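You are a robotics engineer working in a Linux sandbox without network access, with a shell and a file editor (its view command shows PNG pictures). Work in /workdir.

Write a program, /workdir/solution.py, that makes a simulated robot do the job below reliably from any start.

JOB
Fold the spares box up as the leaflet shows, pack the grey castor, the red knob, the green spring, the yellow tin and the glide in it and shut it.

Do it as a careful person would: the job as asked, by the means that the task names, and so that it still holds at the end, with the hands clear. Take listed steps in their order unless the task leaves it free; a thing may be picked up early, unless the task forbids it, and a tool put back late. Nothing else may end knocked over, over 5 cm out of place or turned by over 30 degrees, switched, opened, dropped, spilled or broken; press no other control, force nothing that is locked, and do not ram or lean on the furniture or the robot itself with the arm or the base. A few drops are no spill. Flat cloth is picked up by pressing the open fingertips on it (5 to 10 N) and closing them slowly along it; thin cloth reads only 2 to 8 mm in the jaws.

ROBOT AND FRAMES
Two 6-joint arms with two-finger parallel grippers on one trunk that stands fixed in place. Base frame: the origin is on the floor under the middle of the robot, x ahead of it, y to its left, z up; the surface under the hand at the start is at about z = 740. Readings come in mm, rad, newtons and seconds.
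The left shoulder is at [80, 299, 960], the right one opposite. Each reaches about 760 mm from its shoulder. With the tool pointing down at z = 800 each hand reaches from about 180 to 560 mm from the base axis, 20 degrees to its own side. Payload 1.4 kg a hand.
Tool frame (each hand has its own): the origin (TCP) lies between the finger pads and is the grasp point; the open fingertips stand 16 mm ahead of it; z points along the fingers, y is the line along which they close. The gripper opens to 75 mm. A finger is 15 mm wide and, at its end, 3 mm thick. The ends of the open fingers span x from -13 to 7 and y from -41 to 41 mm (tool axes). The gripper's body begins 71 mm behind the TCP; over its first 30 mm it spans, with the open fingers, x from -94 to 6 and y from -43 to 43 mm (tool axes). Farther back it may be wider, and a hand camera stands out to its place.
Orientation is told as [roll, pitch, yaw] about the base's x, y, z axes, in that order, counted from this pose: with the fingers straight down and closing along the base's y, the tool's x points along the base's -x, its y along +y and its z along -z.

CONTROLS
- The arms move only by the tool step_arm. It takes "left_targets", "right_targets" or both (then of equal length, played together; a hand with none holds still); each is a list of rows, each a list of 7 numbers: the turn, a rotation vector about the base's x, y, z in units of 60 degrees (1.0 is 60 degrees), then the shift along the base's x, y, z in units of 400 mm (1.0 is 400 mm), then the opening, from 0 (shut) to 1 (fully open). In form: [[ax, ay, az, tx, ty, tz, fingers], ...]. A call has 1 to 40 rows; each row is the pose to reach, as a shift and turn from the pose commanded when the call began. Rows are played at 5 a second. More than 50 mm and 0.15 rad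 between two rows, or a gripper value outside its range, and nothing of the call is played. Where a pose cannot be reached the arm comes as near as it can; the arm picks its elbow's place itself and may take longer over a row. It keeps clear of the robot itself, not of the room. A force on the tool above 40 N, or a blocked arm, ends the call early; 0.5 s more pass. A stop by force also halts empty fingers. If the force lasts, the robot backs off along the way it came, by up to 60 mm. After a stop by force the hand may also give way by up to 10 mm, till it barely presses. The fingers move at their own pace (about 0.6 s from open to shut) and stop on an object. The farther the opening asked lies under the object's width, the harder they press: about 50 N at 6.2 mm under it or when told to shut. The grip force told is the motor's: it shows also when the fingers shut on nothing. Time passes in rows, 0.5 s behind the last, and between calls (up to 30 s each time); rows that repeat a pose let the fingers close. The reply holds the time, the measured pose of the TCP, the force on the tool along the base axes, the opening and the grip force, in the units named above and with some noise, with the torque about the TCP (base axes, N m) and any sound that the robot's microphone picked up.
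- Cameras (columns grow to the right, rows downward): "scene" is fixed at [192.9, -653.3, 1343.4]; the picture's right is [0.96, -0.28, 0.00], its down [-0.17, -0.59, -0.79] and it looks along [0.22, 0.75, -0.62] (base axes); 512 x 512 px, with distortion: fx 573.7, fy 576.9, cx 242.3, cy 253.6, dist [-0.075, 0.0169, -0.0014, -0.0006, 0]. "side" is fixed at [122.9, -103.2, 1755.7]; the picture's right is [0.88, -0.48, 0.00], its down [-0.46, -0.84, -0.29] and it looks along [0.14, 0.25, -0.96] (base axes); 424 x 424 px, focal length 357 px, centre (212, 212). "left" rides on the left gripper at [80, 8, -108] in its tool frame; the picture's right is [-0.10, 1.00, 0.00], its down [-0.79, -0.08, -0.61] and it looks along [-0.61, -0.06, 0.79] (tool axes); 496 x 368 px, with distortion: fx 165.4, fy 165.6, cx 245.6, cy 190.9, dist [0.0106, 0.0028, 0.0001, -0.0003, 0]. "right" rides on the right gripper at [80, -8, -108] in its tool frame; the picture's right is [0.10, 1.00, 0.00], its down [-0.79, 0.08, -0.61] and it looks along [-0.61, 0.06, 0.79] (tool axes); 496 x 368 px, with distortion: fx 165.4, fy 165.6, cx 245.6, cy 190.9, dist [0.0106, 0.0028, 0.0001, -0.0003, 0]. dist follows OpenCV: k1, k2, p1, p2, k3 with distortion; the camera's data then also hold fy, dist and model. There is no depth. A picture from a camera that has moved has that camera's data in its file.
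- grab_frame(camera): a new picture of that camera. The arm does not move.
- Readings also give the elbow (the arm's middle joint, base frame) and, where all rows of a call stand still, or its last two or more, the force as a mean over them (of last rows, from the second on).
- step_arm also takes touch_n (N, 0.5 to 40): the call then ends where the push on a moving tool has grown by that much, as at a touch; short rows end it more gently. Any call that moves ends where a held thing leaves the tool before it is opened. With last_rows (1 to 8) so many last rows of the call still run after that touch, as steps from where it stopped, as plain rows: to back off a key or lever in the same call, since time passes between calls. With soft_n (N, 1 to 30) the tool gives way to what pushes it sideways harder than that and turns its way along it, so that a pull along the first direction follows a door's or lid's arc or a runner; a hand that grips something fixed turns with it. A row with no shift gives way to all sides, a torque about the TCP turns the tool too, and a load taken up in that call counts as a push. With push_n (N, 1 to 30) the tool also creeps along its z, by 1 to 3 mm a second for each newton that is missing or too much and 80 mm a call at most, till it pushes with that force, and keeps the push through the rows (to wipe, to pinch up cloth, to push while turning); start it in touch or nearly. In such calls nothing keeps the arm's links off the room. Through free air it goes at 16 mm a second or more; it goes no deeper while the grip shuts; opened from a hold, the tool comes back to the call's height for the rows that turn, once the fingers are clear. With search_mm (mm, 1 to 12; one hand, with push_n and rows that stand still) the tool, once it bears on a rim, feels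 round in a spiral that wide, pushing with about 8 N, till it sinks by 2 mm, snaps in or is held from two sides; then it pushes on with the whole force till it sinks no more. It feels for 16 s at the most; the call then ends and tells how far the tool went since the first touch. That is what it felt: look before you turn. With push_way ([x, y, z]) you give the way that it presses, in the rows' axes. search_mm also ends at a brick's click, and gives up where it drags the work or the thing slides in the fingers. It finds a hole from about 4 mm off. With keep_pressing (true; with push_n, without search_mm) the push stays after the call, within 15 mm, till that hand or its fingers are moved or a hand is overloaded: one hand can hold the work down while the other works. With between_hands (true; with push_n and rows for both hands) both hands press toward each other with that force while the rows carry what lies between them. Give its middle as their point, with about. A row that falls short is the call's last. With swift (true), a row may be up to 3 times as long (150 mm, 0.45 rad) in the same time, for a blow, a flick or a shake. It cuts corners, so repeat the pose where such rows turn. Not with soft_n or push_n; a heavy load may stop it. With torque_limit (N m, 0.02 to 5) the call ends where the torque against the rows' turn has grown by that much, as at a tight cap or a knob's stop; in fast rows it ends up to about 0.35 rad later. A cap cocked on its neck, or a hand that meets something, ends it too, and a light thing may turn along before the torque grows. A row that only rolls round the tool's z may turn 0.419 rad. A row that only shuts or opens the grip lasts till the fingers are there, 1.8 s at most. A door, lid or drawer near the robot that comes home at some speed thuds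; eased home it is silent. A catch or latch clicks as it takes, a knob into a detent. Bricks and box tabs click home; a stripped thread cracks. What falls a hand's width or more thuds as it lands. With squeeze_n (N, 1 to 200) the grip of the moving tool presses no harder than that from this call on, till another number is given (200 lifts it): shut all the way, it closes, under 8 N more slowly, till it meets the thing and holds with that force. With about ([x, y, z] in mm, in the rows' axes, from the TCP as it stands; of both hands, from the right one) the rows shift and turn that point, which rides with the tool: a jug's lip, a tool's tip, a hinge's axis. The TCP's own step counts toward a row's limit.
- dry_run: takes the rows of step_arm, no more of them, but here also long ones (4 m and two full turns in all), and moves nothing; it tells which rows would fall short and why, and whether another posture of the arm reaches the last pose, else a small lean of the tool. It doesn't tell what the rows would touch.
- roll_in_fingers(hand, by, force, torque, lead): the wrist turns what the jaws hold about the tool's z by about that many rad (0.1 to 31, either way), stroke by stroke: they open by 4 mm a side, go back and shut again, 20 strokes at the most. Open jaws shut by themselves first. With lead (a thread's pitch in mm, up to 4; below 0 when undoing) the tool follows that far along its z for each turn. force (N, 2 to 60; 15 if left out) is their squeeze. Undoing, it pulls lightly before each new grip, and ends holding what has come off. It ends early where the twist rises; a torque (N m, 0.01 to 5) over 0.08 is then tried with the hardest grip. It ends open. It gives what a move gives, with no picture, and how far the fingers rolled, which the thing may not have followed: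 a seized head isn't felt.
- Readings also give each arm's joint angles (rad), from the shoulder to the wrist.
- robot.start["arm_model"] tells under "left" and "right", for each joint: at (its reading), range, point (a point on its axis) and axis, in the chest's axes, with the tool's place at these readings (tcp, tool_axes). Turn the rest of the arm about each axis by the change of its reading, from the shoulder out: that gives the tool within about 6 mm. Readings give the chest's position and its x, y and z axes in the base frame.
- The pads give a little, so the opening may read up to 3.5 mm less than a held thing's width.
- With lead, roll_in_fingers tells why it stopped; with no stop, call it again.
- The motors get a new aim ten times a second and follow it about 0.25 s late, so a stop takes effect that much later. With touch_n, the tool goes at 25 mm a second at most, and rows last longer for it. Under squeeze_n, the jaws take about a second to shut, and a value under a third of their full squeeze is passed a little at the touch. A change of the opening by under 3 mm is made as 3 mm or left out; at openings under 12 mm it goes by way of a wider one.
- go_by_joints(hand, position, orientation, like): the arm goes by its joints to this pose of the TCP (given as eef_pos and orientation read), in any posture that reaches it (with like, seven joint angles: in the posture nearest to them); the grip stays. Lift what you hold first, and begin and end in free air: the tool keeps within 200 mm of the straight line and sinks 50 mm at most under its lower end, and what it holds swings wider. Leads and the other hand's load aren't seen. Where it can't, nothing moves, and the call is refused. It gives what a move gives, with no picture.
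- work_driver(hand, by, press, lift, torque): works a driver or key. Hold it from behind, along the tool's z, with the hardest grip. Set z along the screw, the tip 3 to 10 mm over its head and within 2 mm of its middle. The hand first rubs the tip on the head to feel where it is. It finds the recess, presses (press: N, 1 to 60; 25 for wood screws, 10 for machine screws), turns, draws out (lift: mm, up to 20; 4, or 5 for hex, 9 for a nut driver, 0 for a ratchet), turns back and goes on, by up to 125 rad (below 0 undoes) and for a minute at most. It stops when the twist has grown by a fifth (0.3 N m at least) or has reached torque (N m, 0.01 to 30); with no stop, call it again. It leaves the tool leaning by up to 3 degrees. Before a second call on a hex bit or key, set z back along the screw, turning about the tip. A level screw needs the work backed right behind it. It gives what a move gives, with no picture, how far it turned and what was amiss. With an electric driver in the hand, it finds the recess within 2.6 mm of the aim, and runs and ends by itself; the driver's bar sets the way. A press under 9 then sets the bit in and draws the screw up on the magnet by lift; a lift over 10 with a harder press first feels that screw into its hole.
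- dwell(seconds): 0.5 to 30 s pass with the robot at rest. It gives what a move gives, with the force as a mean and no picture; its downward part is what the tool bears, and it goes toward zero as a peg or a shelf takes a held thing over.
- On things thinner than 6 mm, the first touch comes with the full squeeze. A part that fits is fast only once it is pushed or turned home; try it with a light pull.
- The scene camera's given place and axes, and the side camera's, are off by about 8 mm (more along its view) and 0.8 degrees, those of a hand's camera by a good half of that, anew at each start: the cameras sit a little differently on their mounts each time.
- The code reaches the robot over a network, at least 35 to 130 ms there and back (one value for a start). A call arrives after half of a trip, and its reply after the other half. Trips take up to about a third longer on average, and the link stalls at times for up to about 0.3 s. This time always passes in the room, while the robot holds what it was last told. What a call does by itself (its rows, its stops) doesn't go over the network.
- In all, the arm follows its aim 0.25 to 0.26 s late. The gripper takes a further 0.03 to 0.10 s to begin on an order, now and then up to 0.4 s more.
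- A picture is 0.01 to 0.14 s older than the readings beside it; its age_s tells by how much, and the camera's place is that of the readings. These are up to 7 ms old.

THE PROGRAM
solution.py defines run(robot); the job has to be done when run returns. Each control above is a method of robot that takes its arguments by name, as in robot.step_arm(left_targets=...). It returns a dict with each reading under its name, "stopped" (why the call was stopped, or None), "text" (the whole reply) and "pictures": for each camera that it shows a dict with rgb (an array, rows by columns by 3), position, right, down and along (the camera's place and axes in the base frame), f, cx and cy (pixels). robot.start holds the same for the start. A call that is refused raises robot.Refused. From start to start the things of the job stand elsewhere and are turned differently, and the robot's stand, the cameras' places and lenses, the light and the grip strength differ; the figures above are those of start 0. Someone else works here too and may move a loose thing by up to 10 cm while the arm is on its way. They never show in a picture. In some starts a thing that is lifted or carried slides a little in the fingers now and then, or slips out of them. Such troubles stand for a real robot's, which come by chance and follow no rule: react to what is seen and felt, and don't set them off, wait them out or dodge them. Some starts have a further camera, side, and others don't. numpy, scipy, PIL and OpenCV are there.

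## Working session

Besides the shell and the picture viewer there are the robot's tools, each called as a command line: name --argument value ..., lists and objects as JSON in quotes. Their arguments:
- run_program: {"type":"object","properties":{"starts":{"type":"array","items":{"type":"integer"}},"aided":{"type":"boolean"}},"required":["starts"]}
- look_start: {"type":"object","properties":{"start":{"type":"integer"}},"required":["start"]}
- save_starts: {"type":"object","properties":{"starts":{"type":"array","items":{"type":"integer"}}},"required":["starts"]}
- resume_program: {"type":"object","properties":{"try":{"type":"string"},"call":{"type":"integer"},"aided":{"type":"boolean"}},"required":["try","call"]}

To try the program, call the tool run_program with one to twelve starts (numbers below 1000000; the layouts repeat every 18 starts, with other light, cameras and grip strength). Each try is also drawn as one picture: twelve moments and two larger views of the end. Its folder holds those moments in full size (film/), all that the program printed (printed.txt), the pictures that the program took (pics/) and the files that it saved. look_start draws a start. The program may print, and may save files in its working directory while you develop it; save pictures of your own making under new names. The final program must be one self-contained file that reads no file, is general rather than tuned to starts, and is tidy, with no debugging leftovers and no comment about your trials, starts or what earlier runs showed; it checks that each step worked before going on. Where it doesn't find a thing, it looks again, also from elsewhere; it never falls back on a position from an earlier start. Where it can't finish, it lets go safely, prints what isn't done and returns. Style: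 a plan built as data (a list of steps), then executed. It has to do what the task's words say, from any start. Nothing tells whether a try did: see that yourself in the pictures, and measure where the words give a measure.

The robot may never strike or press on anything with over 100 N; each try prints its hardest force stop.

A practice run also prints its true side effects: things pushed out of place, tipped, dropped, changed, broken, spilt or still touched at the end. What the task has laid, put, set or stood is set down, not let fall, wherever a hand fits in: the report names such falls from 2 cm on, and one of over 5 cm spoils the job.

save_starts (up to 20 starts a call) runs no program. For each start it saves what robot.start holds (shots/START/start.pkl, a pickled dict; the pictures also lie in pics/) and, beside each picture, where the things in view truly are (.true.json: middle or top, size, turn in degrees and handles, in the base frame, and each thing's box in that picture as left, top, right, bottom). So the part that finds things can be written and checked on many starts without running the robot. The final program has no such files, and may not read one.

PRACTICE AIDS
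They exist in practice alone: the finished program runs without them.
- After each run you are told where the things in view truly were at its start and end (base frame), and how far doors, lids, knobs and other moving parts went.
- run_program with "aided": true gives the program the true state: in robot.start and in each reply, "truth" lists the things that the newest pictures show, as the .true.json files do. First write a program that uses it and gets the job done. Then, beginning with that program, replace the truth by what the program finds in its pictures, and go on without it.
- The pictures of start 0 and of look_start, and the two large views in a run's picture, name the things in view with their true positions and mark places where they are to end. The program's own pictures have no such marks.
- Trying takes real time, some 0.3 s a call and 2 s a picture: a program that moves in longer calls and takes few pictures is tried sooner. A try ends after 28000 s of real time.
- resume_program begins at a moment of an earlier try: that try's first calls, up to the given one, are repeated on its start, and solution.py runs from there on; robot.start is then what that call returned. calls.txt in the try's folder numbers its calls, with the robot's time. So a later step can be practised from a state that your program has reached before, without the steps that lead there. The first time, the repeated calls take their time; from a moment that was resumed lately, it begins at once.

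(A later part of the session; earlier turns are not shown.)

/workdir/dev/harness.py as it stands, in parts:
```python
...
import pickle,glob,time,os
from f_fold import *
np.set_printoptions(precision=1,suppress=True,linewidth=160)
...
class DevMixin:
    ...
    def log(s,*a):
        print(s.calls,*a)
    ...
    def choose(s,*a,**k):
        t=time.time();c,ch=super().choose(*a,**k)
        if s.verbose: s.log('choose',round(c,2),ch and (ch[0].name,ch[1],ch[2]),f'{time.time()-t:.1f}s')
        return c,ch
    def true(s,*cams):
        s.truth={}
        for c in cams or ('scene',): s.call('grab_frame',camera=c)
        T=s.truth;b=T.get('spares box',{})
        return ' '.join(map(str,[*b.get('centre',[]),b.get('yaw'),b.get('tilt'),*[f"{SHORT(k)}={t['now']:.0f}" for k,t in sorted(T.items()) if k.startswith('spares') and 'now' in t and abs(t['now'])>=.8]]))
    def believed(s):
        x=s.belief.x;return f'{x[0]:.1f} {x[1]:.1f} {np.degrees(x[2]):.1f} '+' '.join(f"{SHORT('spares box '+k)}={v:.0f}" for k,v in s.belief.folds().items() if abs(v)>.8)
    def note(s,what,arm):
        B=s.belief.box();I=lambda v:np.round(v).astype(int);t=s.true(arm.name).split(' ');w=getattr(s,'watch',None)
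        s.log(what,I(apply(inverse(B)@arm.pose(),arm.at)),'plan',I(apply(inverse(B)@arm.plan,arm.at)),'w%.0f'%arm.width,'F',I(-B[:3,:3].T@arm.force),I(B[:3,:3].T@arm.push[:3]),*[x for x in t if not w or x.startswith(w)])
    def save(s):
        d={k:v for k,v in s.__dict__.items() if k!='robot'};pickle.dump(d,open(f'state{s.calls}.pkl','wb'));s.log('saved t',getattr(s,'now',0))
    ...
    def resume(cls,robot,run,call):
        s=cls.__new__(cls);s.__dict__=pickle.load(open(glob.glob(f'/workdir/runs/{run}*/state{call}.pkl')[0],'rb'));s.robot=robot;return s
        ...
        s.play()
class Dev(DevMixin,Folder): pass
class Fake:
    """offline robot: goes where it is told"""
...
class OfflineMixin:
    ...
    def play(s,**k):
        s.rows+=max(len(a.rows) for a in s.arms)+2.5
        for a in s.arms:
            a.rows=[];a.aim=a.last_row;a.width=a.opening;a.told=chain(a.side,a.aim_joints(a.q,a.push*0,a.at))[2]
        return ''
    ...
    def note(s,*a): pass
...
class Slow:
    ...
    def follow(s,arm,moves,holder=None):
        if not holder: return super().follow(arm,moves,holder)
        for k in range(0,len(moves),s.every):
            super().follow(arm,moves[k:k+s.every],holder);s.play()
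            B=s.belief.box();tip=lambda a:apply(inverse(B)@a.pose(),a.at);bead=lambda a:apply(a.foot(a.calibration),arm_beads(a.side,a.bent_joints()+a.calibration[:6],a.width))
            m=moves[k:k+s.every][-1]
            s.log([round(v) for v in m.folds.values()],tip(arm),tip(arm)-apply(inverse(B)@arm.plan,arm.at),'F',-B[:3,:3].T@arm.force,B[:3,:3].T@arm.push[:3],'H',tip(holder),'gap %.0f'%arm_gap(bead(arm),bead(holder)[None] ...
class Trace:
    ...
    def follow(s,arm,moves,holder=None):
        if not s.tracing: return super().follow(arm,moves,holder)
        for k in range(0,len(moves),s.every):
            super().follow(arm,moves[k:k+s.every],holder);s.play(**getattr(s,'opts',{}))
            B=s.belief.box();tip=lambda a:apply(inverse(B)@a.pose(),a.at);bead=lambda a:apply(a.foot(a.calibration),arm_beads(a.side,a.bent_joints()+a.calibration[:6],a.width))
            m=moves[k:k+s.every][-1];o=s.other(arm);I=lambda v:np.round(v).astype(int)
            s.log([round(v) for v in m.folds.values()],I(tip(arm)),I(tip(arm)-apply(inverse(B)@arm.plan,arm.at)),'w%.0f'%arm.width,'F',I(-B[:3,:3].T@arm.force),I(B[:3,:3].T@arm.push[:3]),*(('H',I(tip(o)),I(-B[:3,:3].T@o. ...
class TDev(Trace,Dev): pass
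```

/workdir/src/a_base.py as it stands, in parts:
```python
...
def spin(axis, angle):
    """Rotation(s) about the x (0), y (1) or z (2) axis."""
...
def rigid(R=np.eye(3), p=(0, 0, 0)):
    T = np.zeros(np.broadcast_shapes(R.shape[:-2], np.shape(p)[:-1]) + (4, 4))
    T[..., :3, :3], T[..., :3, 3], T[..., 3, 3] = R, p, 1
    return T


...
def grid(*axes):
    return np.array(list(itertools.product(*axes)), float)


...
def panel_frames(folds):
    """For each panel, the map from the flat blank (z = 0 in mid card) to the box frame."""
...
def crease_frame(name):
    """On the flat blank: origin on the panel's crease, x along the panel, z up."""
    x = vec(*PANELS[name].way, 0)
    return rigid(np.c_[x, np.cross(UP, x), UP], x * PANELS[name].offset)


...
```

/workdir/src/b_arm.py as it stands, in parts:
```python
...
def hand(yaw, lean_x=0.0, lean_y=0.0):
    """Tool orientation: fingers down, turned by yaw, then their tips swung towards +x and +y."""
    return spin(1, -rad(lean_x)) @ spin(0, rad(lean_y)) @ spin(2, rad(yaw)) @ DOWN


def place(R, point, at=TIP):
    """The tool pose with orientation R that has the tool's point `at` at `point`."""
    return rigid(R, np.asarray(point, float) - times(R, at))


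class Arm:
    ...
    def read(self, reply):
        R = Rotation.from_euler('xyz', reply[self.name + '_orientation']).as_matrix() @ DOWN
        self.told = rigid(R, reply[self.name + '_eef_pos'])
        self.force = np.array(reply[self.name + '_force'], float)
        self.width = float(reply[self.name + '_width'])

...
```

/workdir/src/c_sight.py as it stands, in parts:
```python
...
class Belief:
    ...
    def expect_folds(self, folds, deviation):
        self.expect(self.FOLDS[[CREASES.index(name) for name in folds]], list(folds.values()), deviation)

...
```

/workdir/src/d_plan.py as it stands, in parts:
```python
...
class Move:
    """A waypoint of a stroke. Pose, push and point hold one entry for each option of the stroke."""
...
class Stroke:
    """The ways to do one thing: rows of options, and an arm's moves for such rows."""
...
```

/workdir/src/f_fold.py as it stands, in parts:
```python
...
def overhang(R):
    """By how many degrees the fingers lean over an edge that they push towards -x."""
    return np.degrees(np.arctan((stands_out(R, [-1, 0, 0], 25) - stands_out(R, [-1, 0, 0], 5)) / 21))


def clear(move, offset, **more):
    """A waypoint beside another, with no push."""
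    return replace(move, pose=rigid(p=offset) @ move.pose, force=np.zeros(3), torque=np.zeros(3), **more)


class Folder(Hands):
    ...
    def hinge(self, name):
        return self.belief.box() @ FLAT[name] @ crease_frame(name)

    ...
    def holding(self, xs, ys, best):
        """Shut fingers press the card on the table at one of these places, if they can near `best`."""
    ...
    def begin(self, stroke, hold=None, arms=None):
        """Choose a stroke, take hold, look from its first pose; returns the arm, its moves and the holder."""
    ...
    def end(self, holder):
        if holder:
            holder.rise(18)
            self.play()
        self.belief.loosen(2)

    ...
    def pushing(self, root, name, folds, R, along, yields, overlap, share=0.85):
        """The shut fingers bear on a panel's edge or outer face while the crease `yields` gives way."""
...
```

resume_program --try "042_start4" --call 351 --aided true

```text
start 4: the program ran to its end; ended at 609 s after 79 calls; force stops 0; side effects: none; picture: runs/043_start4/film.png
truly, at the start (base frame, mm): spares box middle [380.0, -38.0, 741.0], turned 2.0 degrees; grey castor middle [300.0, -300.0, 760.0], turned -85.0 degrees; spares box inside top [380.0, -37.0, 743.0], turned 2.0 degrees; red knob middle [263.0, -222.0, 756.0], turned -17.0 degrees; green spring middle [606.0, -134.0, 753.0], turned 162.0 degrees; yellow tin middle [490.0, 369.0, 751.0], turned 37.0 degrees; glide middle [667.0, 225.0, 760.0], turned 63.0 degrees; spares box wall top middle [386.0, -171.0, 741.0], turned to -0.0 degrees (shut 90.0, open 0.0); spares box front wall middle [384.0, -142.0, 741.0], turned to -0.0 degrees (shut 90.0, open 0.0); spares box inner wall middle [387.0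, -201.0, 741.0], turned to -0.0 degrees (shut 90.0, open 0.0); spares box left front ear middle [262.0, -146.0, 741.0], turned to -0.0 degrees (shut 90.0, open 0.0); grey castor wheels middle [277.0, -302.0, 760.0], turned to -0.0 degrees (shut 0.0, open 360.0); spares box right front ear middle [507.0, -136.0, 741.0], turned to -0.0 degrees (shut 90.0, open 0.0); spares box left side middle [257.0, -43.0, 741.0], turned to 0.0 degrees (shut 90.0, open 0.0); spares box left lid wing middle [260.0, 162.0, 741.0], turned to 0.0 degrees (shut 90.0, open 0.0); spares box lid middle [373.0, 163.0, 741.0], turned to 0.0 degrees (shut 90.0, open 0.0)
truly, at the end (base frame, mm): spares box middle [422.0, -38.0, 742.0], turned -5.0 degrees; grey castor middle [300.0, -300.0, 760.0], turned -85.0 degrees; spares box inside top [422.0, -37.0, 743.0], turned -5.0 degrees; red knob middle [263.0, -222.0, 756.0], turned -17.0 degrees; green spring middle [606.0, -134.0, 753.0], turned 162.0 degrees; yellow tin middle [490.0, 369.0, 751.0], turned 37.0 degrees; glide middle [667.0, 225.0, 760.0], turned 63.0 degrees; spares box lid middle [441.0, 162.0, 741.0], turned to 0.0 degrees (shut 90.0, open 0.0); spares box back wall middle [432.0, 64.0, 742.0], turned to -0.1 degrees (shut 90.0, open 0.0); spares box lid flap middle [447.0, 229.0, 763.0], turned to 101.3 degrees (shut 90.0, open 0.0); spares box left lid wing middle [350.0, 174.0, 762.0], turned to 91.2 degrees (shut 90.0, open 0.0); spares box right lid wing middle [529.0, 157.0, 761.0], turned to 101.6 degrees (shut 90.0, open 0.0); spares box right back ear middle [499.0, 38.0, 768.0], turned to 70.1 degrees (shut 90.0, open 0.0); spares box left back ear middle [362.0, 42.0, 768.0], turned to 87.0 degrees (shut 90.0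, open 0.0); spares box left side middle [326.0, -29.0, 768.0], turned to 90.0 degrees (shut 90.0, open 0.0); spares box right side middle [519.0, -47.0, 768.0], turned to 89.3 degrees (shut 90.0, open 0.0)
truly, parts that move: spares box wall top turns from 90 (shut) to 0 (open) degrees: -0 at the start, -0 to 81.6 on the way, 81.6 at the end; spares box front wall turns from 90 (shut) to 0 (open) degrees: -0 at the start, -0 to 89.5 on the way, 89.5 at the end; spares box inner wall turns from 90 (shut) to 0 (open) degrees: -0 at the start, -0 to 97.6 on the way, 97.6 at the end; spares box left front ear turns from 90 (shut) to 0 (open) degrees: -0 at the start, -0 to 89.6 on the way, 89.6 at the end; grey castor wheels turns from 0 (shut) to 360 (open) degrees: -0 at the start, -0 to -0 on the way, -0 at the end; spares box right front ear turns from 90 (shut) to 0 (open) degrees: -0 at the start, -0 to -0 on the way, -0 at the end; spares box left side turns from 90 (shut) to 0 (open) degrees: 0 at the start, 0 to 90 on the way, 90 at the end; spares box left lid wing turns from 90 (shut) to 0 (open) degrees: 0 at the start, 0 to 172 on the way, 91.2 at the end
0 F [ 2  2 -2] [1 0 0] Lwing=16
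367 drive 37 share 1.0 [-138  217   15] plan [-138  217   13] w0 F [9 4 0] [7 0 1] Lwing=35
369 drive 56 share 0.9 [-128  218   26] plan [-130  217   24] w0 F [6 1 1] [7 0 1] Lwing=55
371 drive 62 share 0.8 [-121  218   31] plan [-123  218   29] w0 F [7 3 1] [5 0 1] Lwing=64
373 drive 32 share 1.0 [-139  217   11] plan [-140  217    7] w0 F [ 5  6 -1] [3 0 0] Lwing=30
375 drive 66 share 1.0 [-120  217   30] plan [-132  217   20] w0 F [ 4 -4  0] [7 0 1] Lwing=68
377 drive 88 share 0.7 [-102  217   35] plan [-109  217   33] w0 F [6 6 2] [5 0 1] Lwing=90
379 drive 99 share 0.4 [-96 217  36] plan [-93 217  34] w0 F [ 7  5 -1] [ 5  0 -1] Lwing=98
381 drive 113 share 0.4 [-87 217  34] plan [-86 217  34] w0 F [ 6  3 -2] [ 5  0 -2] Lwing=114
383 drive 135 share 0.4 [-74 213  28] plan [-78 217  30] w0 F [ 9  9 -3] [ 4  0 -3] Lwing=139
385 drive 160 share 0.4 [-64 213  16] plan [-67 216  21] w0 F [ 2  0 -3] [ 3  0 -5] Lwing=163
387 drive 163 share 0.4 [-63 213  11] plan [-63 216  14] w0 F [ 4  2 -6] [ 2  0 -5] Lwing=172
392 folded 422.0 -40.0 742.0 -5.0 0 Lbe=87 Lwing=91 Lside=90 Rbe=70 Rwing=102 Rside=89
392 saved t 558.6
392 choose 0.36 ('left', array([31.7,  1. ,  0. , 47. ]), None) 0.1s
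400 cracked 422.0 -38.0 741.0 -5.0 0 Lbe=87 Lwing=91 flap=26 Rbe=70 Rwing=102 wall top=82
400 saved t 578.8
400 choose 2.9 ('left', array([  0., -60., -12.,   0.]), array([  0., 175.,   0.,   0.,  28.])) 0.4s
407 drive 27 share 1.0 [ -1 318   4] plan [  0 317   5] w0 F [-4 -3  1] [ 0 -1  0] flap=25
409 drive 45 share 1.0 [ -1 309  17] plan [ -1 311  14] w0 F [-3 -6  0] [ 0 -6  1] flap=46
411 drive 81 share 0.9 [ -2 285  29] plan [ -1 300  24] w0 F [-5 -3  2] [ 0 -8  1] flap=83
413 drive 121 share 0.6 [ -4 260  33] plan [ -1 276  32] w0 F [ 3 -4  0] [ 0 -9  0] flap=124
415 drive 147 share 0.4 [ -3 246  23] plan [ -1 253  26] w0 F [-2 -3 -2] [ 0 -5 -5] flap=149
417 drive 169 share 0.4 [ -3 240   9] plan [ -1 243  13] w0 F [-1 -2 -8] [ 0 -3 -7] flap=172
419 drive 170 share 0.4 [ -2 239   9] plan [ -1 233   6] w0 F [ -3  -5 -12] [ 0 -1 -8] flap=172
421 drive 170 share 0.7 [ -2 239   9] plan [ -1 233   6] w0 F [  0  -6 -18] [  0  -1 -14] flap=172
423 drive 170 share 1.0 [ -2 239   9] plan [ -1 233   6] w0 F [  1  -6 -25] [  0  -2 -20] flap=172
425 drive 170 share 1.3 [ -4 239   9] plan [ -1 233   6] w0 F [  0  -6 -26] [  0  -2 -23] flap=172
430 folded 422.0 -38.0 742.0 -5.0 0 Lbe=87 Lwing=91 Lside=90 flap=101 Rbe=70 Rwing=102 Rside=89
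430 saved t 608.8
```

```bash
cd /workdir && cat > src/g_lid.py <<'E'
from f_fold import *


class Lidder(Folder):
    def lifting_lid(self):
        """The flap is pinched from above and led up, so that the lid no longer lies on the table."""
        def moves(arm, options):
            along, flip, lean = options.T
            folds, box = self.belief.folds(), self.belief.box()

            def move(back, lid, flap, opening=3, height=0, up=0, **more):
                bent = {'back': back, 'lid': lid, 'flap': flap}
                F = box @ panel_frames(folds | bent)['flap'] @ crease_frame('flap') @ rigid(spin(1, np.pi / 2))
                pose = F @ place(spin(0, rad(lean)) @ hand(90 * flip), vec(0, along, 20 + height))
                return Move(pose, opening, up * F[:3, 2], folds=bent, touches=('flap',), grip=3 * (opening == 3), **more)

            flap, cost = folds['flap'], abs(along) / 100 + abs(lean) / 30
            return [move(0, 0, flap, 34, 55, cost=cost), move(0, 0, flap, 34, step=12), move(0, 0, flap, pause=3),
                    move(0, 15, flap - 12, up=2), move(20, 17, flap - 24, up=2), move(42, 18, flap - 32, up=2, pause=2),
                    move(16, 2, flap), move(16, 2, flap, 34, pause=2), move(16, 2, flap, 34, 55)]

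        return Stroke(grid((-40, 0, 40), (-1, 1), range(-24, 25, 12)), moves)

    def tray_hold(self):
        return self.holding((-50, -25, 0, 25, 50), (-35, -10, 15), lambda work: (0, 15))

    def lift_lid(self):
        arm, moves, holder = self.begin(self.lifting_lid(), self.tray_hold())
        self.follow(arm, moves[1:], holder)
        self.play()
        self.end(holder)
        self.belief.expect_folds({'back': 16, 'lid': 2}, 4)

    def lid_move(self, R, along, back, lid, share=1.0):
        move = self.pushing('back', 'lid', {'back': back, 'lid': lid}, R, along, 'back' if back < 89 else 'lid', 28, share)
        return replace(move, touches=('lid', 'flap'), step=20)

    def swinging_lid(self, angles):
        def moves(arm, options):
            along, R = options.T[0], hand(*options.T[1:])
            folds, away = self.belief.folds(), self.hinge('back')[:3, 0]
            first = self.lid_move(R, along, folds['back'], folds['lid'])
            cost = abs(along) / 150 + np.hypot(*options.T[2:]) / 80
            return [clear(first, 14 * away + 65 * UP, cost=cost), clear(first, 14 * away, step=15), replace(first, step=5),
                    *[self.lid_move(R, along, *a) for a in angles]]

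        options = grid((-40, 0, 40), range(-90, 91, 30), (-36, -24, -12, 0), (-20, 0, 20))
        return Stroke(options[overhang(hand(*options.T[1:])) < 12], moves)

    def raise_back(self):
        folds = self.belief.folds()
        up = [(a, 16) for a in np.linspace(folds['back'] + 10, 90, 7)] + [(90, 26)]
        arm, moves, holder = self.begin(self.swinging_lid(up + [(70, 15), (42, 5)]), self.tray_hold())
        self.follow(arm, moves[1:-2], holder)
        self.play()
        self.note('back up', arm)
        last = moves[-1]
        self.follow(arm, [moves[-2], clear(last, 0 * UP), clear(last, 20 * self.hinge('back')[:3, 0] + 50 * UP)], holder)
        self.play()
        self.end(holder)
        self.belief.expect_folds({'back': 44, 'lid': 6}, 5)
E
sed -i 's/^from f_fold import \*/from g_lid import */; s/class Dev(DevMixin,Folder)/class Dev(DevMixin,Lidder)/' dev/harness.py
cat > tmp/dbg.py <<'E'
import sys; sys.path.insert(0,'/workdir/dev')
from harness import *
class O(OfflineMixin,Dev): pass
J=O.resume(Fake(),'043',430);J.belief.expect_folds({'right back ear':70,'flap':101},1)
J.lift_lid();J.raise_back()
up=[(a,16) for a in (55,70,90)]+[(90,a) for a in range(25,91,8)]
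J.choose(J.swinging_lid(up))
E
python tmp/dbg.py; cat tmp/map.log
cat > solution.py <<'E'
import sys; sys.path.insert(0,'/workdir/dev')
from harness import *
def run(robot):
    J=TDev.resume(robot,'043',430);J.belief.expect_folds({'right back ear':70,'flap':101},1)
    J.lift_lid();J.log('lifted',J.true('left','right','scene'));J.save()
    J.raise_back();J.log('raised',J.true('left','right','scene'));J.save()
E
```

```text
430 choose 0.92 ('left', array([  0.,  -1., -24.]), array([  0.,  15., -45.,   0.,   0.])) 0.4s
430 choose 1.83 ('left', array([  0., -30., -12.,   0.]), array([  0., -10.,   0.,   0.,  28.])) 0.4s
430 choose 0.17 ('left', array([  0., -30., -12.,   0.]), None) 0.1s
```

resume_program --try "043_start4" --call 430 --aided true

```text
start 4: the program ran to its end; ended at 651 s after 22 calls; force stops 0; side effects: none; picture: runs/044_start4/film.png
truly, at the start (base frame, mm): spares box middle [380.0, -38.0, 741.0], turned 2.0 degrees; grey castor middle [300.0, -300.0, 760.0], turned -85.0 degrees; spares box inside top [380.0, -37.0, 743.0], turned 2.0 degrees; red knob middle [263.0, -222.0, 756.0], turned -17.0 degrees; green spring middle [606.0, -134.0, 753.0], turned 162.0 degrees; yellow tin middle [490.0, 369.0, 751.0], turned 37.0 degrees; glide middle [667.0, 225.0, 760.0], turned 63.0 degrees; spares box wall top middle [386.0, -171.0, 741.0], turned to -0.0 degrees (shut 90.0, open 0.0); spares box front wall middle [384.0, -142.0, 741.0], turned to -0.0 degrees (shut 90.0, open 0.0); spares box inner wall middle [387.0, -201.0, 741.0], turned to -0.0 degrees (shut 90.0, open 0.0); spares box left front ear middle [262.0, -146.0, 741.0], turned to -0.0 degrees (shut 90.0, open 0.0); grey castor wheels middle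 [277.0, -302.0, 760.0], turned to -0.0 degrees (shut 0.0, open 360.0); spares box right front ear middle [507.0, -136.0, 741.0], turned to -0.0 degrees (shut 90.0, open 0.0); spares box left side middle [257.0, -43.0, 741.0], turned to 0.0 degrees (shut 90.0, open 0.0); spares box left lid wing middle [260.0, 162.0, 741.0], turned to 0.0 degrees (shut 90.0, open 0.0); spares box lid middle [373.0, 163.0, 741.0], turned to 0.0 degrees (shut 90.0, open 0.0)
truly, at the end (base frame, mm): spares box middle [421.0, -39.0, 742.0], turned -5.0 degrees; grey castor middle [300.0, -300.0, 760.0], turned -85.0 degrees; spares box inside top [421.0, -37.0, 743.0], turned -5.0 degrees; red knob middle [263.0, -222.0, 756.0], turned -17.0 degrees; green spring middle [606.0, -134.0, 753.0], turned 162.0 degrees; yellow tin middle [490.0, 369.0, 751.0], turned 37.0 degrees; glide middle [667.0, 225.0, 760.0], turned 63.0 degrees; spares box inner wall middle [415.0, -108.0, 769.0], turned to 97.5 degrees (shut 90.0, open 0.0); spares box wall top middle [414.0, -112.0, 795.0], turned to 81.6 degrees (shut 90.0, open 0.0); spares box front wall middle [414.0, -115.0, 768.0], turned to 89.5 degrees (shut 90.0, open 0.0); spares box left front ear middle [348.0, -106.0, 768.0], turned to 89.6 degrees (shut 90.0, open 0.0); spares box lid flap middle [444.0, 204.0, 828.0], turned to 92.5 degrees (shut 90.0, open 0.0); spares box left side middle [325.0, -30.0, 768.0], turned to 89.9 degrees (shut 90.0, open 0.0); spares box right side middle [518.0, -48.0, 768.0], turned to 88.8 degrees (shut 90.0, open 0.0); spares box left back ear middle [361.0, 42.0, 768.0], turned to 86.9 degrees (shut 90.0, open 0.0); spares box right back ear middle [498.0, 37.0, 769.0], turned to 70.8 degrees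 (shut 90.0, open 0.0)
truly, parts that move: spares box wall top turns from 90 (shut) to 0 (open) degrees: -0 at the start, -0 to 81.6 on the way, 81.6 at the end; spares box front wall turns from 90 (shut) to 0 (open) degrees: -0 at the start, -0 to 89.6 on the way, 89.5 at the end; spares box inner wall turns from 90 (shut) to 0 (open) degrees: -0 at the start, -0 to 97.6 on the way, 97.5 at the end; spares box left front ear turns from 90 (shut) to 0 (open) degrees: -0 at the start, -0 to 89.6 on the way, 89.6 at the end; grey castor wheels turns from 0 (shut) to 360 (open) degrees: -0 at the start, -0 to -0 on the way, -0 at the end; spares box right front ear turns from 90 (shut) to 0 (open) degrees: -0 at the start, -0 to -0 on the way, -0 at the end; spares box left side turns from 90 (shut) to 0 (open) degrees: 0 at the start, 0 to 90 on the way, 89.9 at the end; spares box left lid wing turns from 90 (shut) to 0 (open) degrees: 0 at the start, 0 to 172 on the way, 91.2 at the end
430 choose 0.92 ('left', array([  0.,  -1., -24.]), array([  0.,  15., -45.,   0.,   0.])) 0.3s
436 !! None ['the left forearm leant on something, up to 8 N']
440 lifted 422.0 -39.0 742.0 -5.0 0 front=90 inner=98 Lbe=87 Lside=90 flap=91 Rbe=71 Rside=89 wall top=82
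440 saved t 628.2
440 choose 1.83 ('left', array([  0., -30., -12.,   0.]), array([  0., -10.,   0.,   0.,  28.])) 0.4s
447 back up [ -3  22 160] plan [  0  31 161] w0 F [ 6 -3  1] [ 0 -3 -1]
452 raised 421.0 -39.0 742.0 -5.0 0 front=90 inner=98 Lbe=87 Lfe=90 Lside=90 flap=92 Rbe=71 Rside=89 wall top=82
452 saved t 650.8
```

```bash
cd /workdir && python - <<'E'
import cv2,glob,numpy as np
fs=sorted(glob.glob('/workdir/runs/044_start4/film/*'));print([f[-8:] for f in fs])
ims=[cv2.imread(fs[i]) for i in (3,4,5,8,9,11)]
ims=[cv2.resize(((a/255.)**.65*255).astype('u1')[60:330,150:440],None,fx=1.5,fy=1.5,interpolation=cv2.INTER_CUBIC) for a in ims]
cv2.imwrite('/workdir/tmp/a.png',np.vstack([np.hstack(ims[:3]),np.hstack(ims[3:])]))
E
```

```text
['510s.png', '540s.png', '540s.png', '569s.png', '600s.png', '600s.png', '609s.png', '609s.png', '629s.png', '651s.png', '651s.png', '651s.png']
```

View /workdir/tmp/a.png

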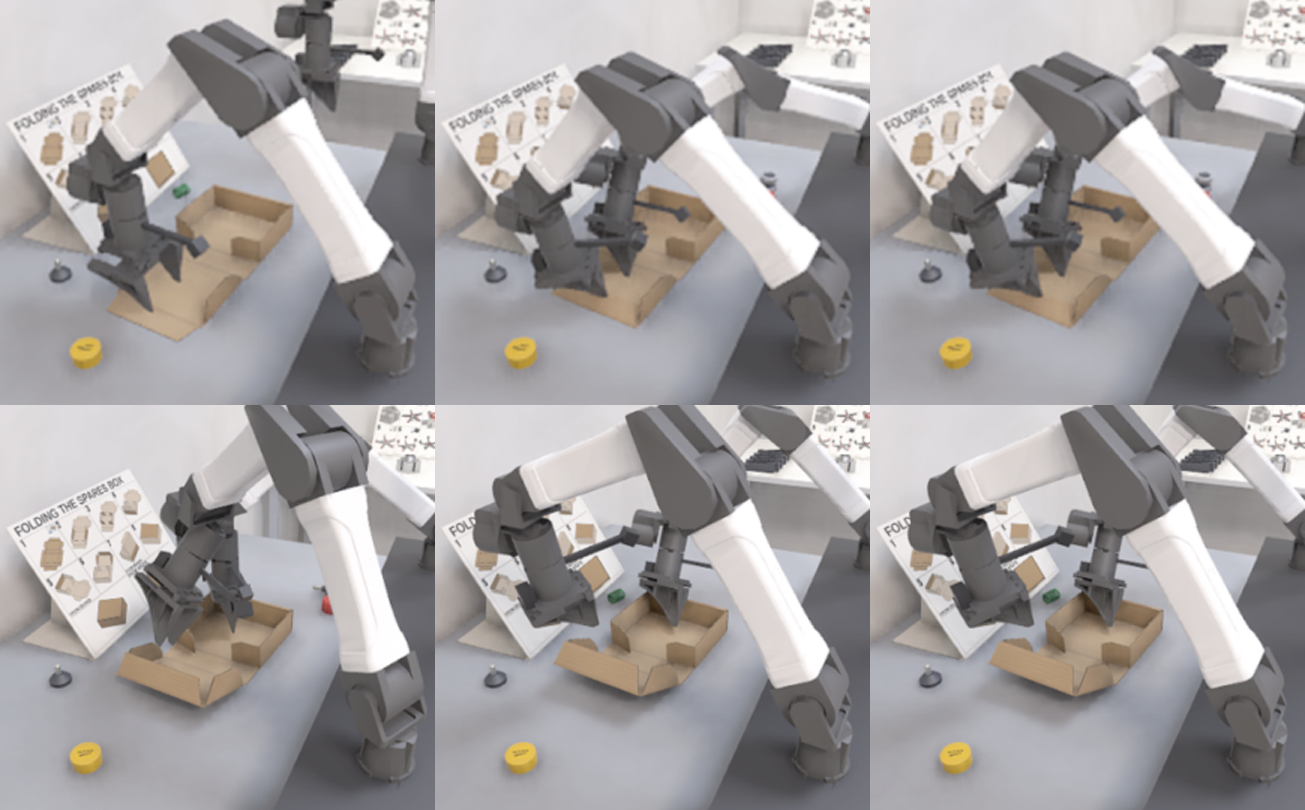

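```bash
cd /workdir && python - <<'E'
p='dev/harness.py';s=open(p).read()
s=s.replace("""        return ' '.join(map(str,[*b.get('centre',[]),""","""        f=T.get('spares box lid flap')
        if f and b and f['pivot'][2]>746 and 'spares box lid' not in T:
            p=spin(2,-rad(b['yaw']))@(np.array(f['pivot'])-b['centre']);T['spares box corner']={'now':np.degrees(np.arctan2(p[2],76.5-p[1]))*-1+180}
        return ' '.join(map(str,[*b.get('centre',[]),""")
open(p,'w').write(s)
E
cat > solution.py <<'E'
import sys; sys.path.insert(0,'/workdir/dev')
from harness import *
def run(robot):
    J=TDev.resume(robot,'044',440)
    folds = J.belief.folds()
    up = [(a, 16) for a in np.linspace(folds['back'] + 10, 90, 7)] + [(90, 26)]
    arm, moves, holder = J.begin(J.swinging_lid(up + [(70, 15), (42, 5)]), J.tray_hold());J.log(J.believed());J.save()
    J.tracing=True;J.cam=None
    J.follow(arm, moves[1:-2], holder)
E
```

```text
(no output)
```

resume_program --try "044_start4" --call 440 --aided true

```text
start 4: the program ran to its end; ended at 649 s after 15 calls; force stops 0; side effects: spares pack is still touched; spares pack roll is still touched; spares pack inner is still touched; picture: runs/045_start4/film.png
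truly, at the start (base frame, mm): spares box middle [380.0, -38.0, 741.0], turned 2.0 degrees; grey castor middle [300.0, -300.0, 760.0], turned -85.0 degrees; spares box inside top [380.0, -37.0, 743.0], turned 2.0 degrees; red knob middle [263.0, -222.0, 756.0], turned -17.0 degrees; green spring middle [606.0, -134.0, 753.0], turned 162.0 degrees; yellow tin middle [490.0, 369.0, 751.0], turned 37.0 degrees; glide middle [667.0, 225.0, 760.0], turned 63.0 degrees; spares box wall top middle [386.0, -171.0, 741.0], turned to -0.0 degrees (shut 90.0, open 0.0); spares box front wall middle [384.0, -142.0, 741.0], turned to -0.0 degrees (shut 90.0, open 0.0); spares box inner wall middle [387.0, -201.0, 741.0], turned to -0.0 degrees (shut 90.0, open 0.0); spares box left front ear middle [262.0, -146.0, 741.0], turned to -0.0 degrees (shut 90.0, open 0.0); grey castor wheels middle [277.0, -302.0, 760.0], turned to -0.0 degrees (shut 0.0, open 360.0); spares box right front ear middle [507.0, -136.0, 741.0], turned to -0.0 degrees (shut 90.0, open 0.0); spares box left side middle [257.0, -43.0, 741.0], turned to 0.0 degrees (shut 90.0, open 0.0); spares box left lid wing middle [260.0, 162.0, 741.0], turned to 0.0 degrees (shut 90.0, open 0.0); spares box lid middle [373.0, 163.0, 741.0], turned to 0.0 degrees (shut 90.0, open 0.0)
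truly, at the end (base frame, mm): spares box middle [422.0, -39.0, 741.0], turned -5.0 degrees; grey castor middle [300.0, -300.0, 760.0], turned -85.0 degrees; spares box inside top [422.0, -37.0, 743.0], turned -5.0 degrees; red knob middle [263.0, -222.0, 756.0], turned -17.0 degrees; green spring middle [606.0, -134.0, 753.0], turned 162.0 degrees; yellow tin middle [490.0, 369.0, 751.0], turned 37.0 degrees; glide middle [667.0, 225.0, 760.0], turned 63.0 degrees; spares box inner wall middle [415.0, -108.0, 769.0], turned to 97.5 degrees (shut 90.0, open 0.0); spares box front wall middle [415.0, -115.0, 768.0], turned to 89.5 degrees (shut 90.0, open 0.0); spares box wall top middle [415.0, -112.0, 795.0], turned to 81.6 degrees (shut 90.0, open 0.0); spares box left side middle [326.0, -30.0, 768.0], turned to 89.9 degrees (shut 90.0, open 0.0); spares box right side middle [518.0, -47.0, 768.0], turned to 88.8 degrees (shut 90.0, open 0.0); spares box left back ear middle [362.0, 42.0, 768.0], turned to 86.9 degrees (shut 90.0, open 0.0); spares box back wall middle [431.0, 64.0, 741.0], turned to 0.0 degrees (shut 90.0, open 0.0); spares box right back ear middle [498.0, 38.0, 769.0], turned to 70.8 degrees (shut 90.0, open 0.0); spares box lid middle [439.0, 152.0, 777.0], turned to 30.0 degrees (shut 90.0, open 0.0)
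truly, parts that move: spares box wall top turns from 90 (shut) to 0 (open) degrees: -0 at the start, -0 to 81.6 on the way, 81.6 at the end; spares box front wall turns from 90 (shut) to 0 (open) degrees: -0 at the start, -0 to 89.6 on the way, 89.5 at the end; spares box inner wall turns from 90 (shut) to 0 (open) degrees: -0 at the start, -0 to 97.5 on the way, 97.5 at the end; spares box left front ear turns from 90 (shut) to 0 (open) degrees: -0 at the start, -0 to -0 on the way, -0 at the end; grey castor wheels turns from 0 (shut) to 360 (open) degrees: -0 at the start, -0 to -0 on the way, -0 at the end; spares box right front ear turns from 90 (shut) to 0 (open) degrees: -0 at the start, -0 to -0 on the way, -0 at the end; spares box left side turns from 90 (shut) to 0 (open) degrees: 0 at the start, 0 to 90 on the way, 89.9 at the end; spares box left lid wing turns from 90 (shut) to 0 (open) degrees: 0 at the start, 0 to 91.2 on the way, 91.2 at the end
440 choose 1.83 ('left', array([  0., -30., -12.,   0.]), array([  0., -10.,   0.,   0.,  28.])) 0.4s
445 423.2 -39.0 -5.3 front=90 top=80 inner=100 back=16 lid=3 flap=101 Rside=90 Rbe=70 Rfe=87 Rwing=102 Lside=92 Lbe=94 Lfe=93 Lwing=95
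445 saved t 639.4
447 [16, 3] [  0 268  32] [ 0  3 -1] w0 F [-6 -3  2] [0 0 0] H [-4 -8  8] [ -1   0 -20] g227 422 -39 741 -5 0 front=90 inner=98 Lbe=87 Lside=90 lid=20 flap=91 Rwing=102 Rside=89 wall top=82
449 [37, 16] [ -1 208 116] [-1 -1 -1] w0 F [-2 -2  2] [ 0 -2  0] H [-3 -9  8] [  1   2 -20] g212 422 -39 741 -5 0 front=90 inner=98 Lbe=87 Lside=90 lid=49 flap=91 Rwing=102 Rside=89 wall top=82
451 [58, 16] [ -1 144 152] [-1 -3 -4] w0 F [-3 -1  1] [ 0 -2  0] H [-3 -9  8] [ -1   0 -20] g156 422 -39 741 -5 0 back=10 front=90 inner=98 Lbe=87 Lside=90 lid=77 flap=91 Rside=89 wall top=82
453 [79, 16] [ -3  73 172] [ -3 -10   3] w0 F [ 6 -2  2] [ 0 -3  0] H [-3 -9  8] [  0   1 -20] g99 422 -39 741 -5 0 front=90 inner=98 Lbe=87 Lside=90 lid=30 Rbe=71 Rside=89 wall top=82
455 [90, 26] [ -3  23 161] [-3 -9 -1] w0 F [ 5 -4  2] [ 0 -3 -1] H [-3 -9  8] [  1   2 -20] g52 422 -39 741 -5 0 front=90 inner=98 Lbe=87 Lside=90 lid=30 Rbe=71 Rside=89 wall top=82
```

```bash
cd /workdir; ls; ls src dev tmp | head -150; wc -l src/*; cat src/a_base.py
```

```text
dev
pics
runs
shots
solution.py
src
start0
tmp
dev:
__pycache__
core.py
exp1.py
exp2.py
harness.py
kin.py
lib.py
ops.py
shape.py
vis.py

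src:
__pycache__
a_base.py
b_arm.py
c_sight.py
d_plan.py
f_fold.py
g_lid.py

tmp:
a.png
an.py
beads.py
cal1.py
cal2.py
cal3.py
cal4.py
cal5.py
cal6.py
cal7.py
cal8.py
cal9.py
dbg.py
dry.py
end.py
fits.pkl
g.py
geo.py
kin0.py
leaf.png
leaf.py
m0.png
m1.png
m2.png
map.log
map.pkl
map.py
mont.py
mos.png
off1.py
off2.py
rect.py
t1.py
t2.py
top.py
truth.py
      0 src/__pycache__
    185 src/a_base.py
    215 src/b_arm.py
    227 src/c_sight.py
    224 src/d_plan.py
    332 src/f_fold.py
     61 src/g_lid.py
   1244 total
"""Folds the spares box as its leaflet shows, packs the five spares and shuts it.

Lengths are mm, forces N, angles of creases degrees. The box frame has its origin on the table
under the middle of the base, x towards a side wall and y towards the lid.
"""
import itertools
from dataclasses import dataclass, field, replace

import cv2
import numpy as np
from scipy.spatial.transform import Rotation

TABLE = 740.0
UP = np.array([0.0, 0.0, 1.0])
rad = np.radians


class Trouble(Exception):
    """A step did not go as planned."""


# ---------------------------------------------------------------- geometry

def spin(axis, angle):
    """Rotation(s) about the x (0), y (1) or z (2) axis."""
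    c, s = np.cos(angle), np.sin(angle)
    i, j = (axis + 1) % 3, (axis + 2) % 3
    R = np.zeros(np.shape(angle) + (3, 3))
    R[..., axis, axis] = 1
    R[..., i, i], R[..., i, j], R[..., j, i], R[..., j, j] = c, -s, s, c
    return R


def turn(vector):
    return cv2.Rodrigues(np.array(vector, float))[0]


def rotvec(R):
    return Rotation.from_matrix(R).as_rotvec()


def vec(x, y, z):
    return np.stack(np.broadcast_arrays(x, y, z), -1).astype(float)


def times(R, v):
    return (R @ np.asarray(v, float)[..., None])[..., 0]


def rigid(R=np.eye(3), p=(0, 0, 0)):
    T = np.zeros(np.broadcast_shapes(R.shape[:-2], np.shape(p)[:-1]) + (4, 4))
    T[..., :3, :3], T[..., :3, 3], T[..., 3, 3] = R, p, 1
    return T


def shift(x, y, z):
    return rigid(p=vec(x, y, z))


def apply(T, points):
    return times(T[..., :3, :3], points) + T[..., :3, 3]


def inverse(T):
    R = np.swapaxes(T[..., :3, :3], -1, -2)
    return rigid(R, -times(R, T[..., :3, 3]))


def nudge(x):
    return rigid(turn(x[3:6]), x[:3])


def gap(A, B):
    """Distance and angle between two poses."""
    return np.linalg.norm(B[:3, 3] - A[:3, 3]), np.linalg.norm(rotvec(B[:3, :3] @ A[:3, :3].T))


def blend(A, B, u):
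    R = turn(u * rotvec(B[:3, :3] @ A[:3, :3].T)) @ A[:3, :3]
    return rigid(R, A[:3, 3] + u * (B[:3, 3] - A[:3, 3]))


def wrap(angle):
    return (angle + np.pi) % (2 * np.pi) - np.pi


def grid(*axes):
    return np.array(list(itertools.product(*axes)), float)


# ---------------------------------------------------------------- the blank

HALF = 1.5  # half the thickness of the card


@dataclass
class Panel:
    """A convex piece of card; it lies `way` from its crease, which is `offset` from the origin."""
    parent: str
    way: tuple
    offset: float
    corners: np.ndarray

    def __post_init__(self):
        V = np.array(self.corners, float)
        if np.sum(V[:, 0] * np.roll(V[:, 1], -1) - V[:, 1] * np.roll(V[:, 0], -1)) < 0:
            V = V[::-1]
        self.corners = V
        sides = np.roll(V, -1, 0) - V
        lengths = np.hypot(*sides.T)
        sides = sides / lengths[:, None]
        normals = vec(sides[:, 1], -sides[:, 0], 0)
        self.planes = np.vstack([[0, 0, 1, HALF], [0, 0, -1, HALF],
                                 np.c_[normals, np.sum(normals[:, :2] * V, 1)]])
        self.edge_points = np.array([[*(a + d * t), z, *d, 0] for a, d, n in zip(V, sides, lengths)
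                                     for t in np.arange(min(5, n / 2), n - 1, 6) for z in (HALF, -HALF)])
        self.width = (V @ self.way).max() - self.offset
        self.length = np.ptp(V @ self.way[::-1])


def make_panels():
    def band(x0, y0, x1, y1):
        return [(x0, y0), (x1, y1), (-x1, y1), (-x0, y0)]

    panels = {'base': Panel('', (0, 0), 0, band(96.6, -76.5, 96.6, 76.5)),
              'front': Panel('base', (0, -1), 76.5, band(96.6, -76.5, 96.6, -129.5)),
              'top': Panel('front', (0, -1), 129.5, band(93.8, -129.5, 93.8, -136.6)),
              'inner': Panel('top', (0, -1), 136.6, band(93.8, -136.6, 90.9, -189.2)),
              'back': Panel('base', (0, 1), 76.5, band(96.6, 76.5, 96.6, 129.5)),
              'lid': Panel('back', (0, 1), 129.5, band(92.9, 129.5, 92.9, 273.4)),
              'flap': Panel('lid', (0, 1), 272.5, band(87.2, 273.4, 75.4, 317.2))}
    tab = np.array([(36, -189.2), (36, -192.1), (68, -192.1), (68, -189.2)])
    side = np.array([(96.6, -73.3), (149.8, -73.3), (149.8, 73.3), (96.6, 73.3)])
    ear = np.array([(99.5, 73.3), (147.9, 73.3), (147.9, 113.9), (138, 133.7), (99.5, 133.7)])
    wing = np.array([(92.9, 135.5), (107, 141.3), (122, 157.7), (137, 185.3), (137, 248.7), (92.9, 266.2)])
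    for s, name in ((1, 'right '), (-1, 'left ')):
        panels[name + 'tab'] = Panel('inner', (0, -1), 189.2, tab * [s, 1])
        panels[name + 'side'] = Panel('base', (s, 0), 96.6, side * [s, 1])
        panels[name + 'back ear'] = Panel(name + 'side', (0, 1), 73.3, ear * [s, 1])
        panels[name + 'front ear'] = Panel(name + 'side', (0, -1), 73.3, ear * [s, -1])
        panels[name + 'wing'] = Panel('lid', (s, 0), 92, wing * [s, 1])
    return panels


PANELS = make_panels()
CREASES = [name for name in PANELS if name != 'base' and not name.endswith('tab')]


def panel_frames(folds):
    """For each panel, the map from the flat blank (z = 0 in mid card) to the box frame."""
    frames = {'base': shift(0, 0, HALF)}
    for name, panel in list(PANELS.items())[1:]:
        x, y = panel.way
        hinge = vec(x, y, 0) * panel.offset
        R = turn(vec(y, -x, 0) * rad(folds.get(name, 0.0)))
        frames[name] = frames[panel.parent] @ rigid(R, hinge - R @ hinge)
    return frames


def crease_frame(name):
    """On the flat blank: origin on the panel's crease, x along the panel, z up."""
    x = vec(*PANELS[name].way, 0)
    return rigid(np.c_[x, np.cross(UP, x), UP], x * PANELS[name].offset)


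def rest_after(fold):
    """The angle that a crease springs back to."""
    return max(0.0, 0.59 * (fold - 15.5), fold - 69)


def crease_moment(name, angle, rest):
    """N mm to hold a crease, which now rests at `rest`, at this angle."""
    farthest = min(max(rest, 0) / 0.59 + 15.5, max(rest, 0) + 69)
    share = np.clip((angle - rest) / (farthest - rest), 0, 1)
    ears = np.interp(angle, [130, 150], [0, 230]) if name.endswith('side') else 0  # their roots meet the walls
    share *= 0.5 if name in ('top', 'inner') else 1
    return PANELS[name].length * (1.5 + 0.0116 * max(angle, farthest)) * share + ears


def card_distance(points, name, frame):
    """Distance of points from a panel."""
    planes = PANELS[name].planes
    normals = planes[:, :3] @ frame[:3, :3].T
    out = np.maximum(points @ normals.T - (planes[:, 3] + normals @ frame[:3, 3]), 0)
    return np.hypot(out[..., 0] + out[..., 1], out[..., 2:].max(-1))wc: src/__pycache__: Is a directory
```

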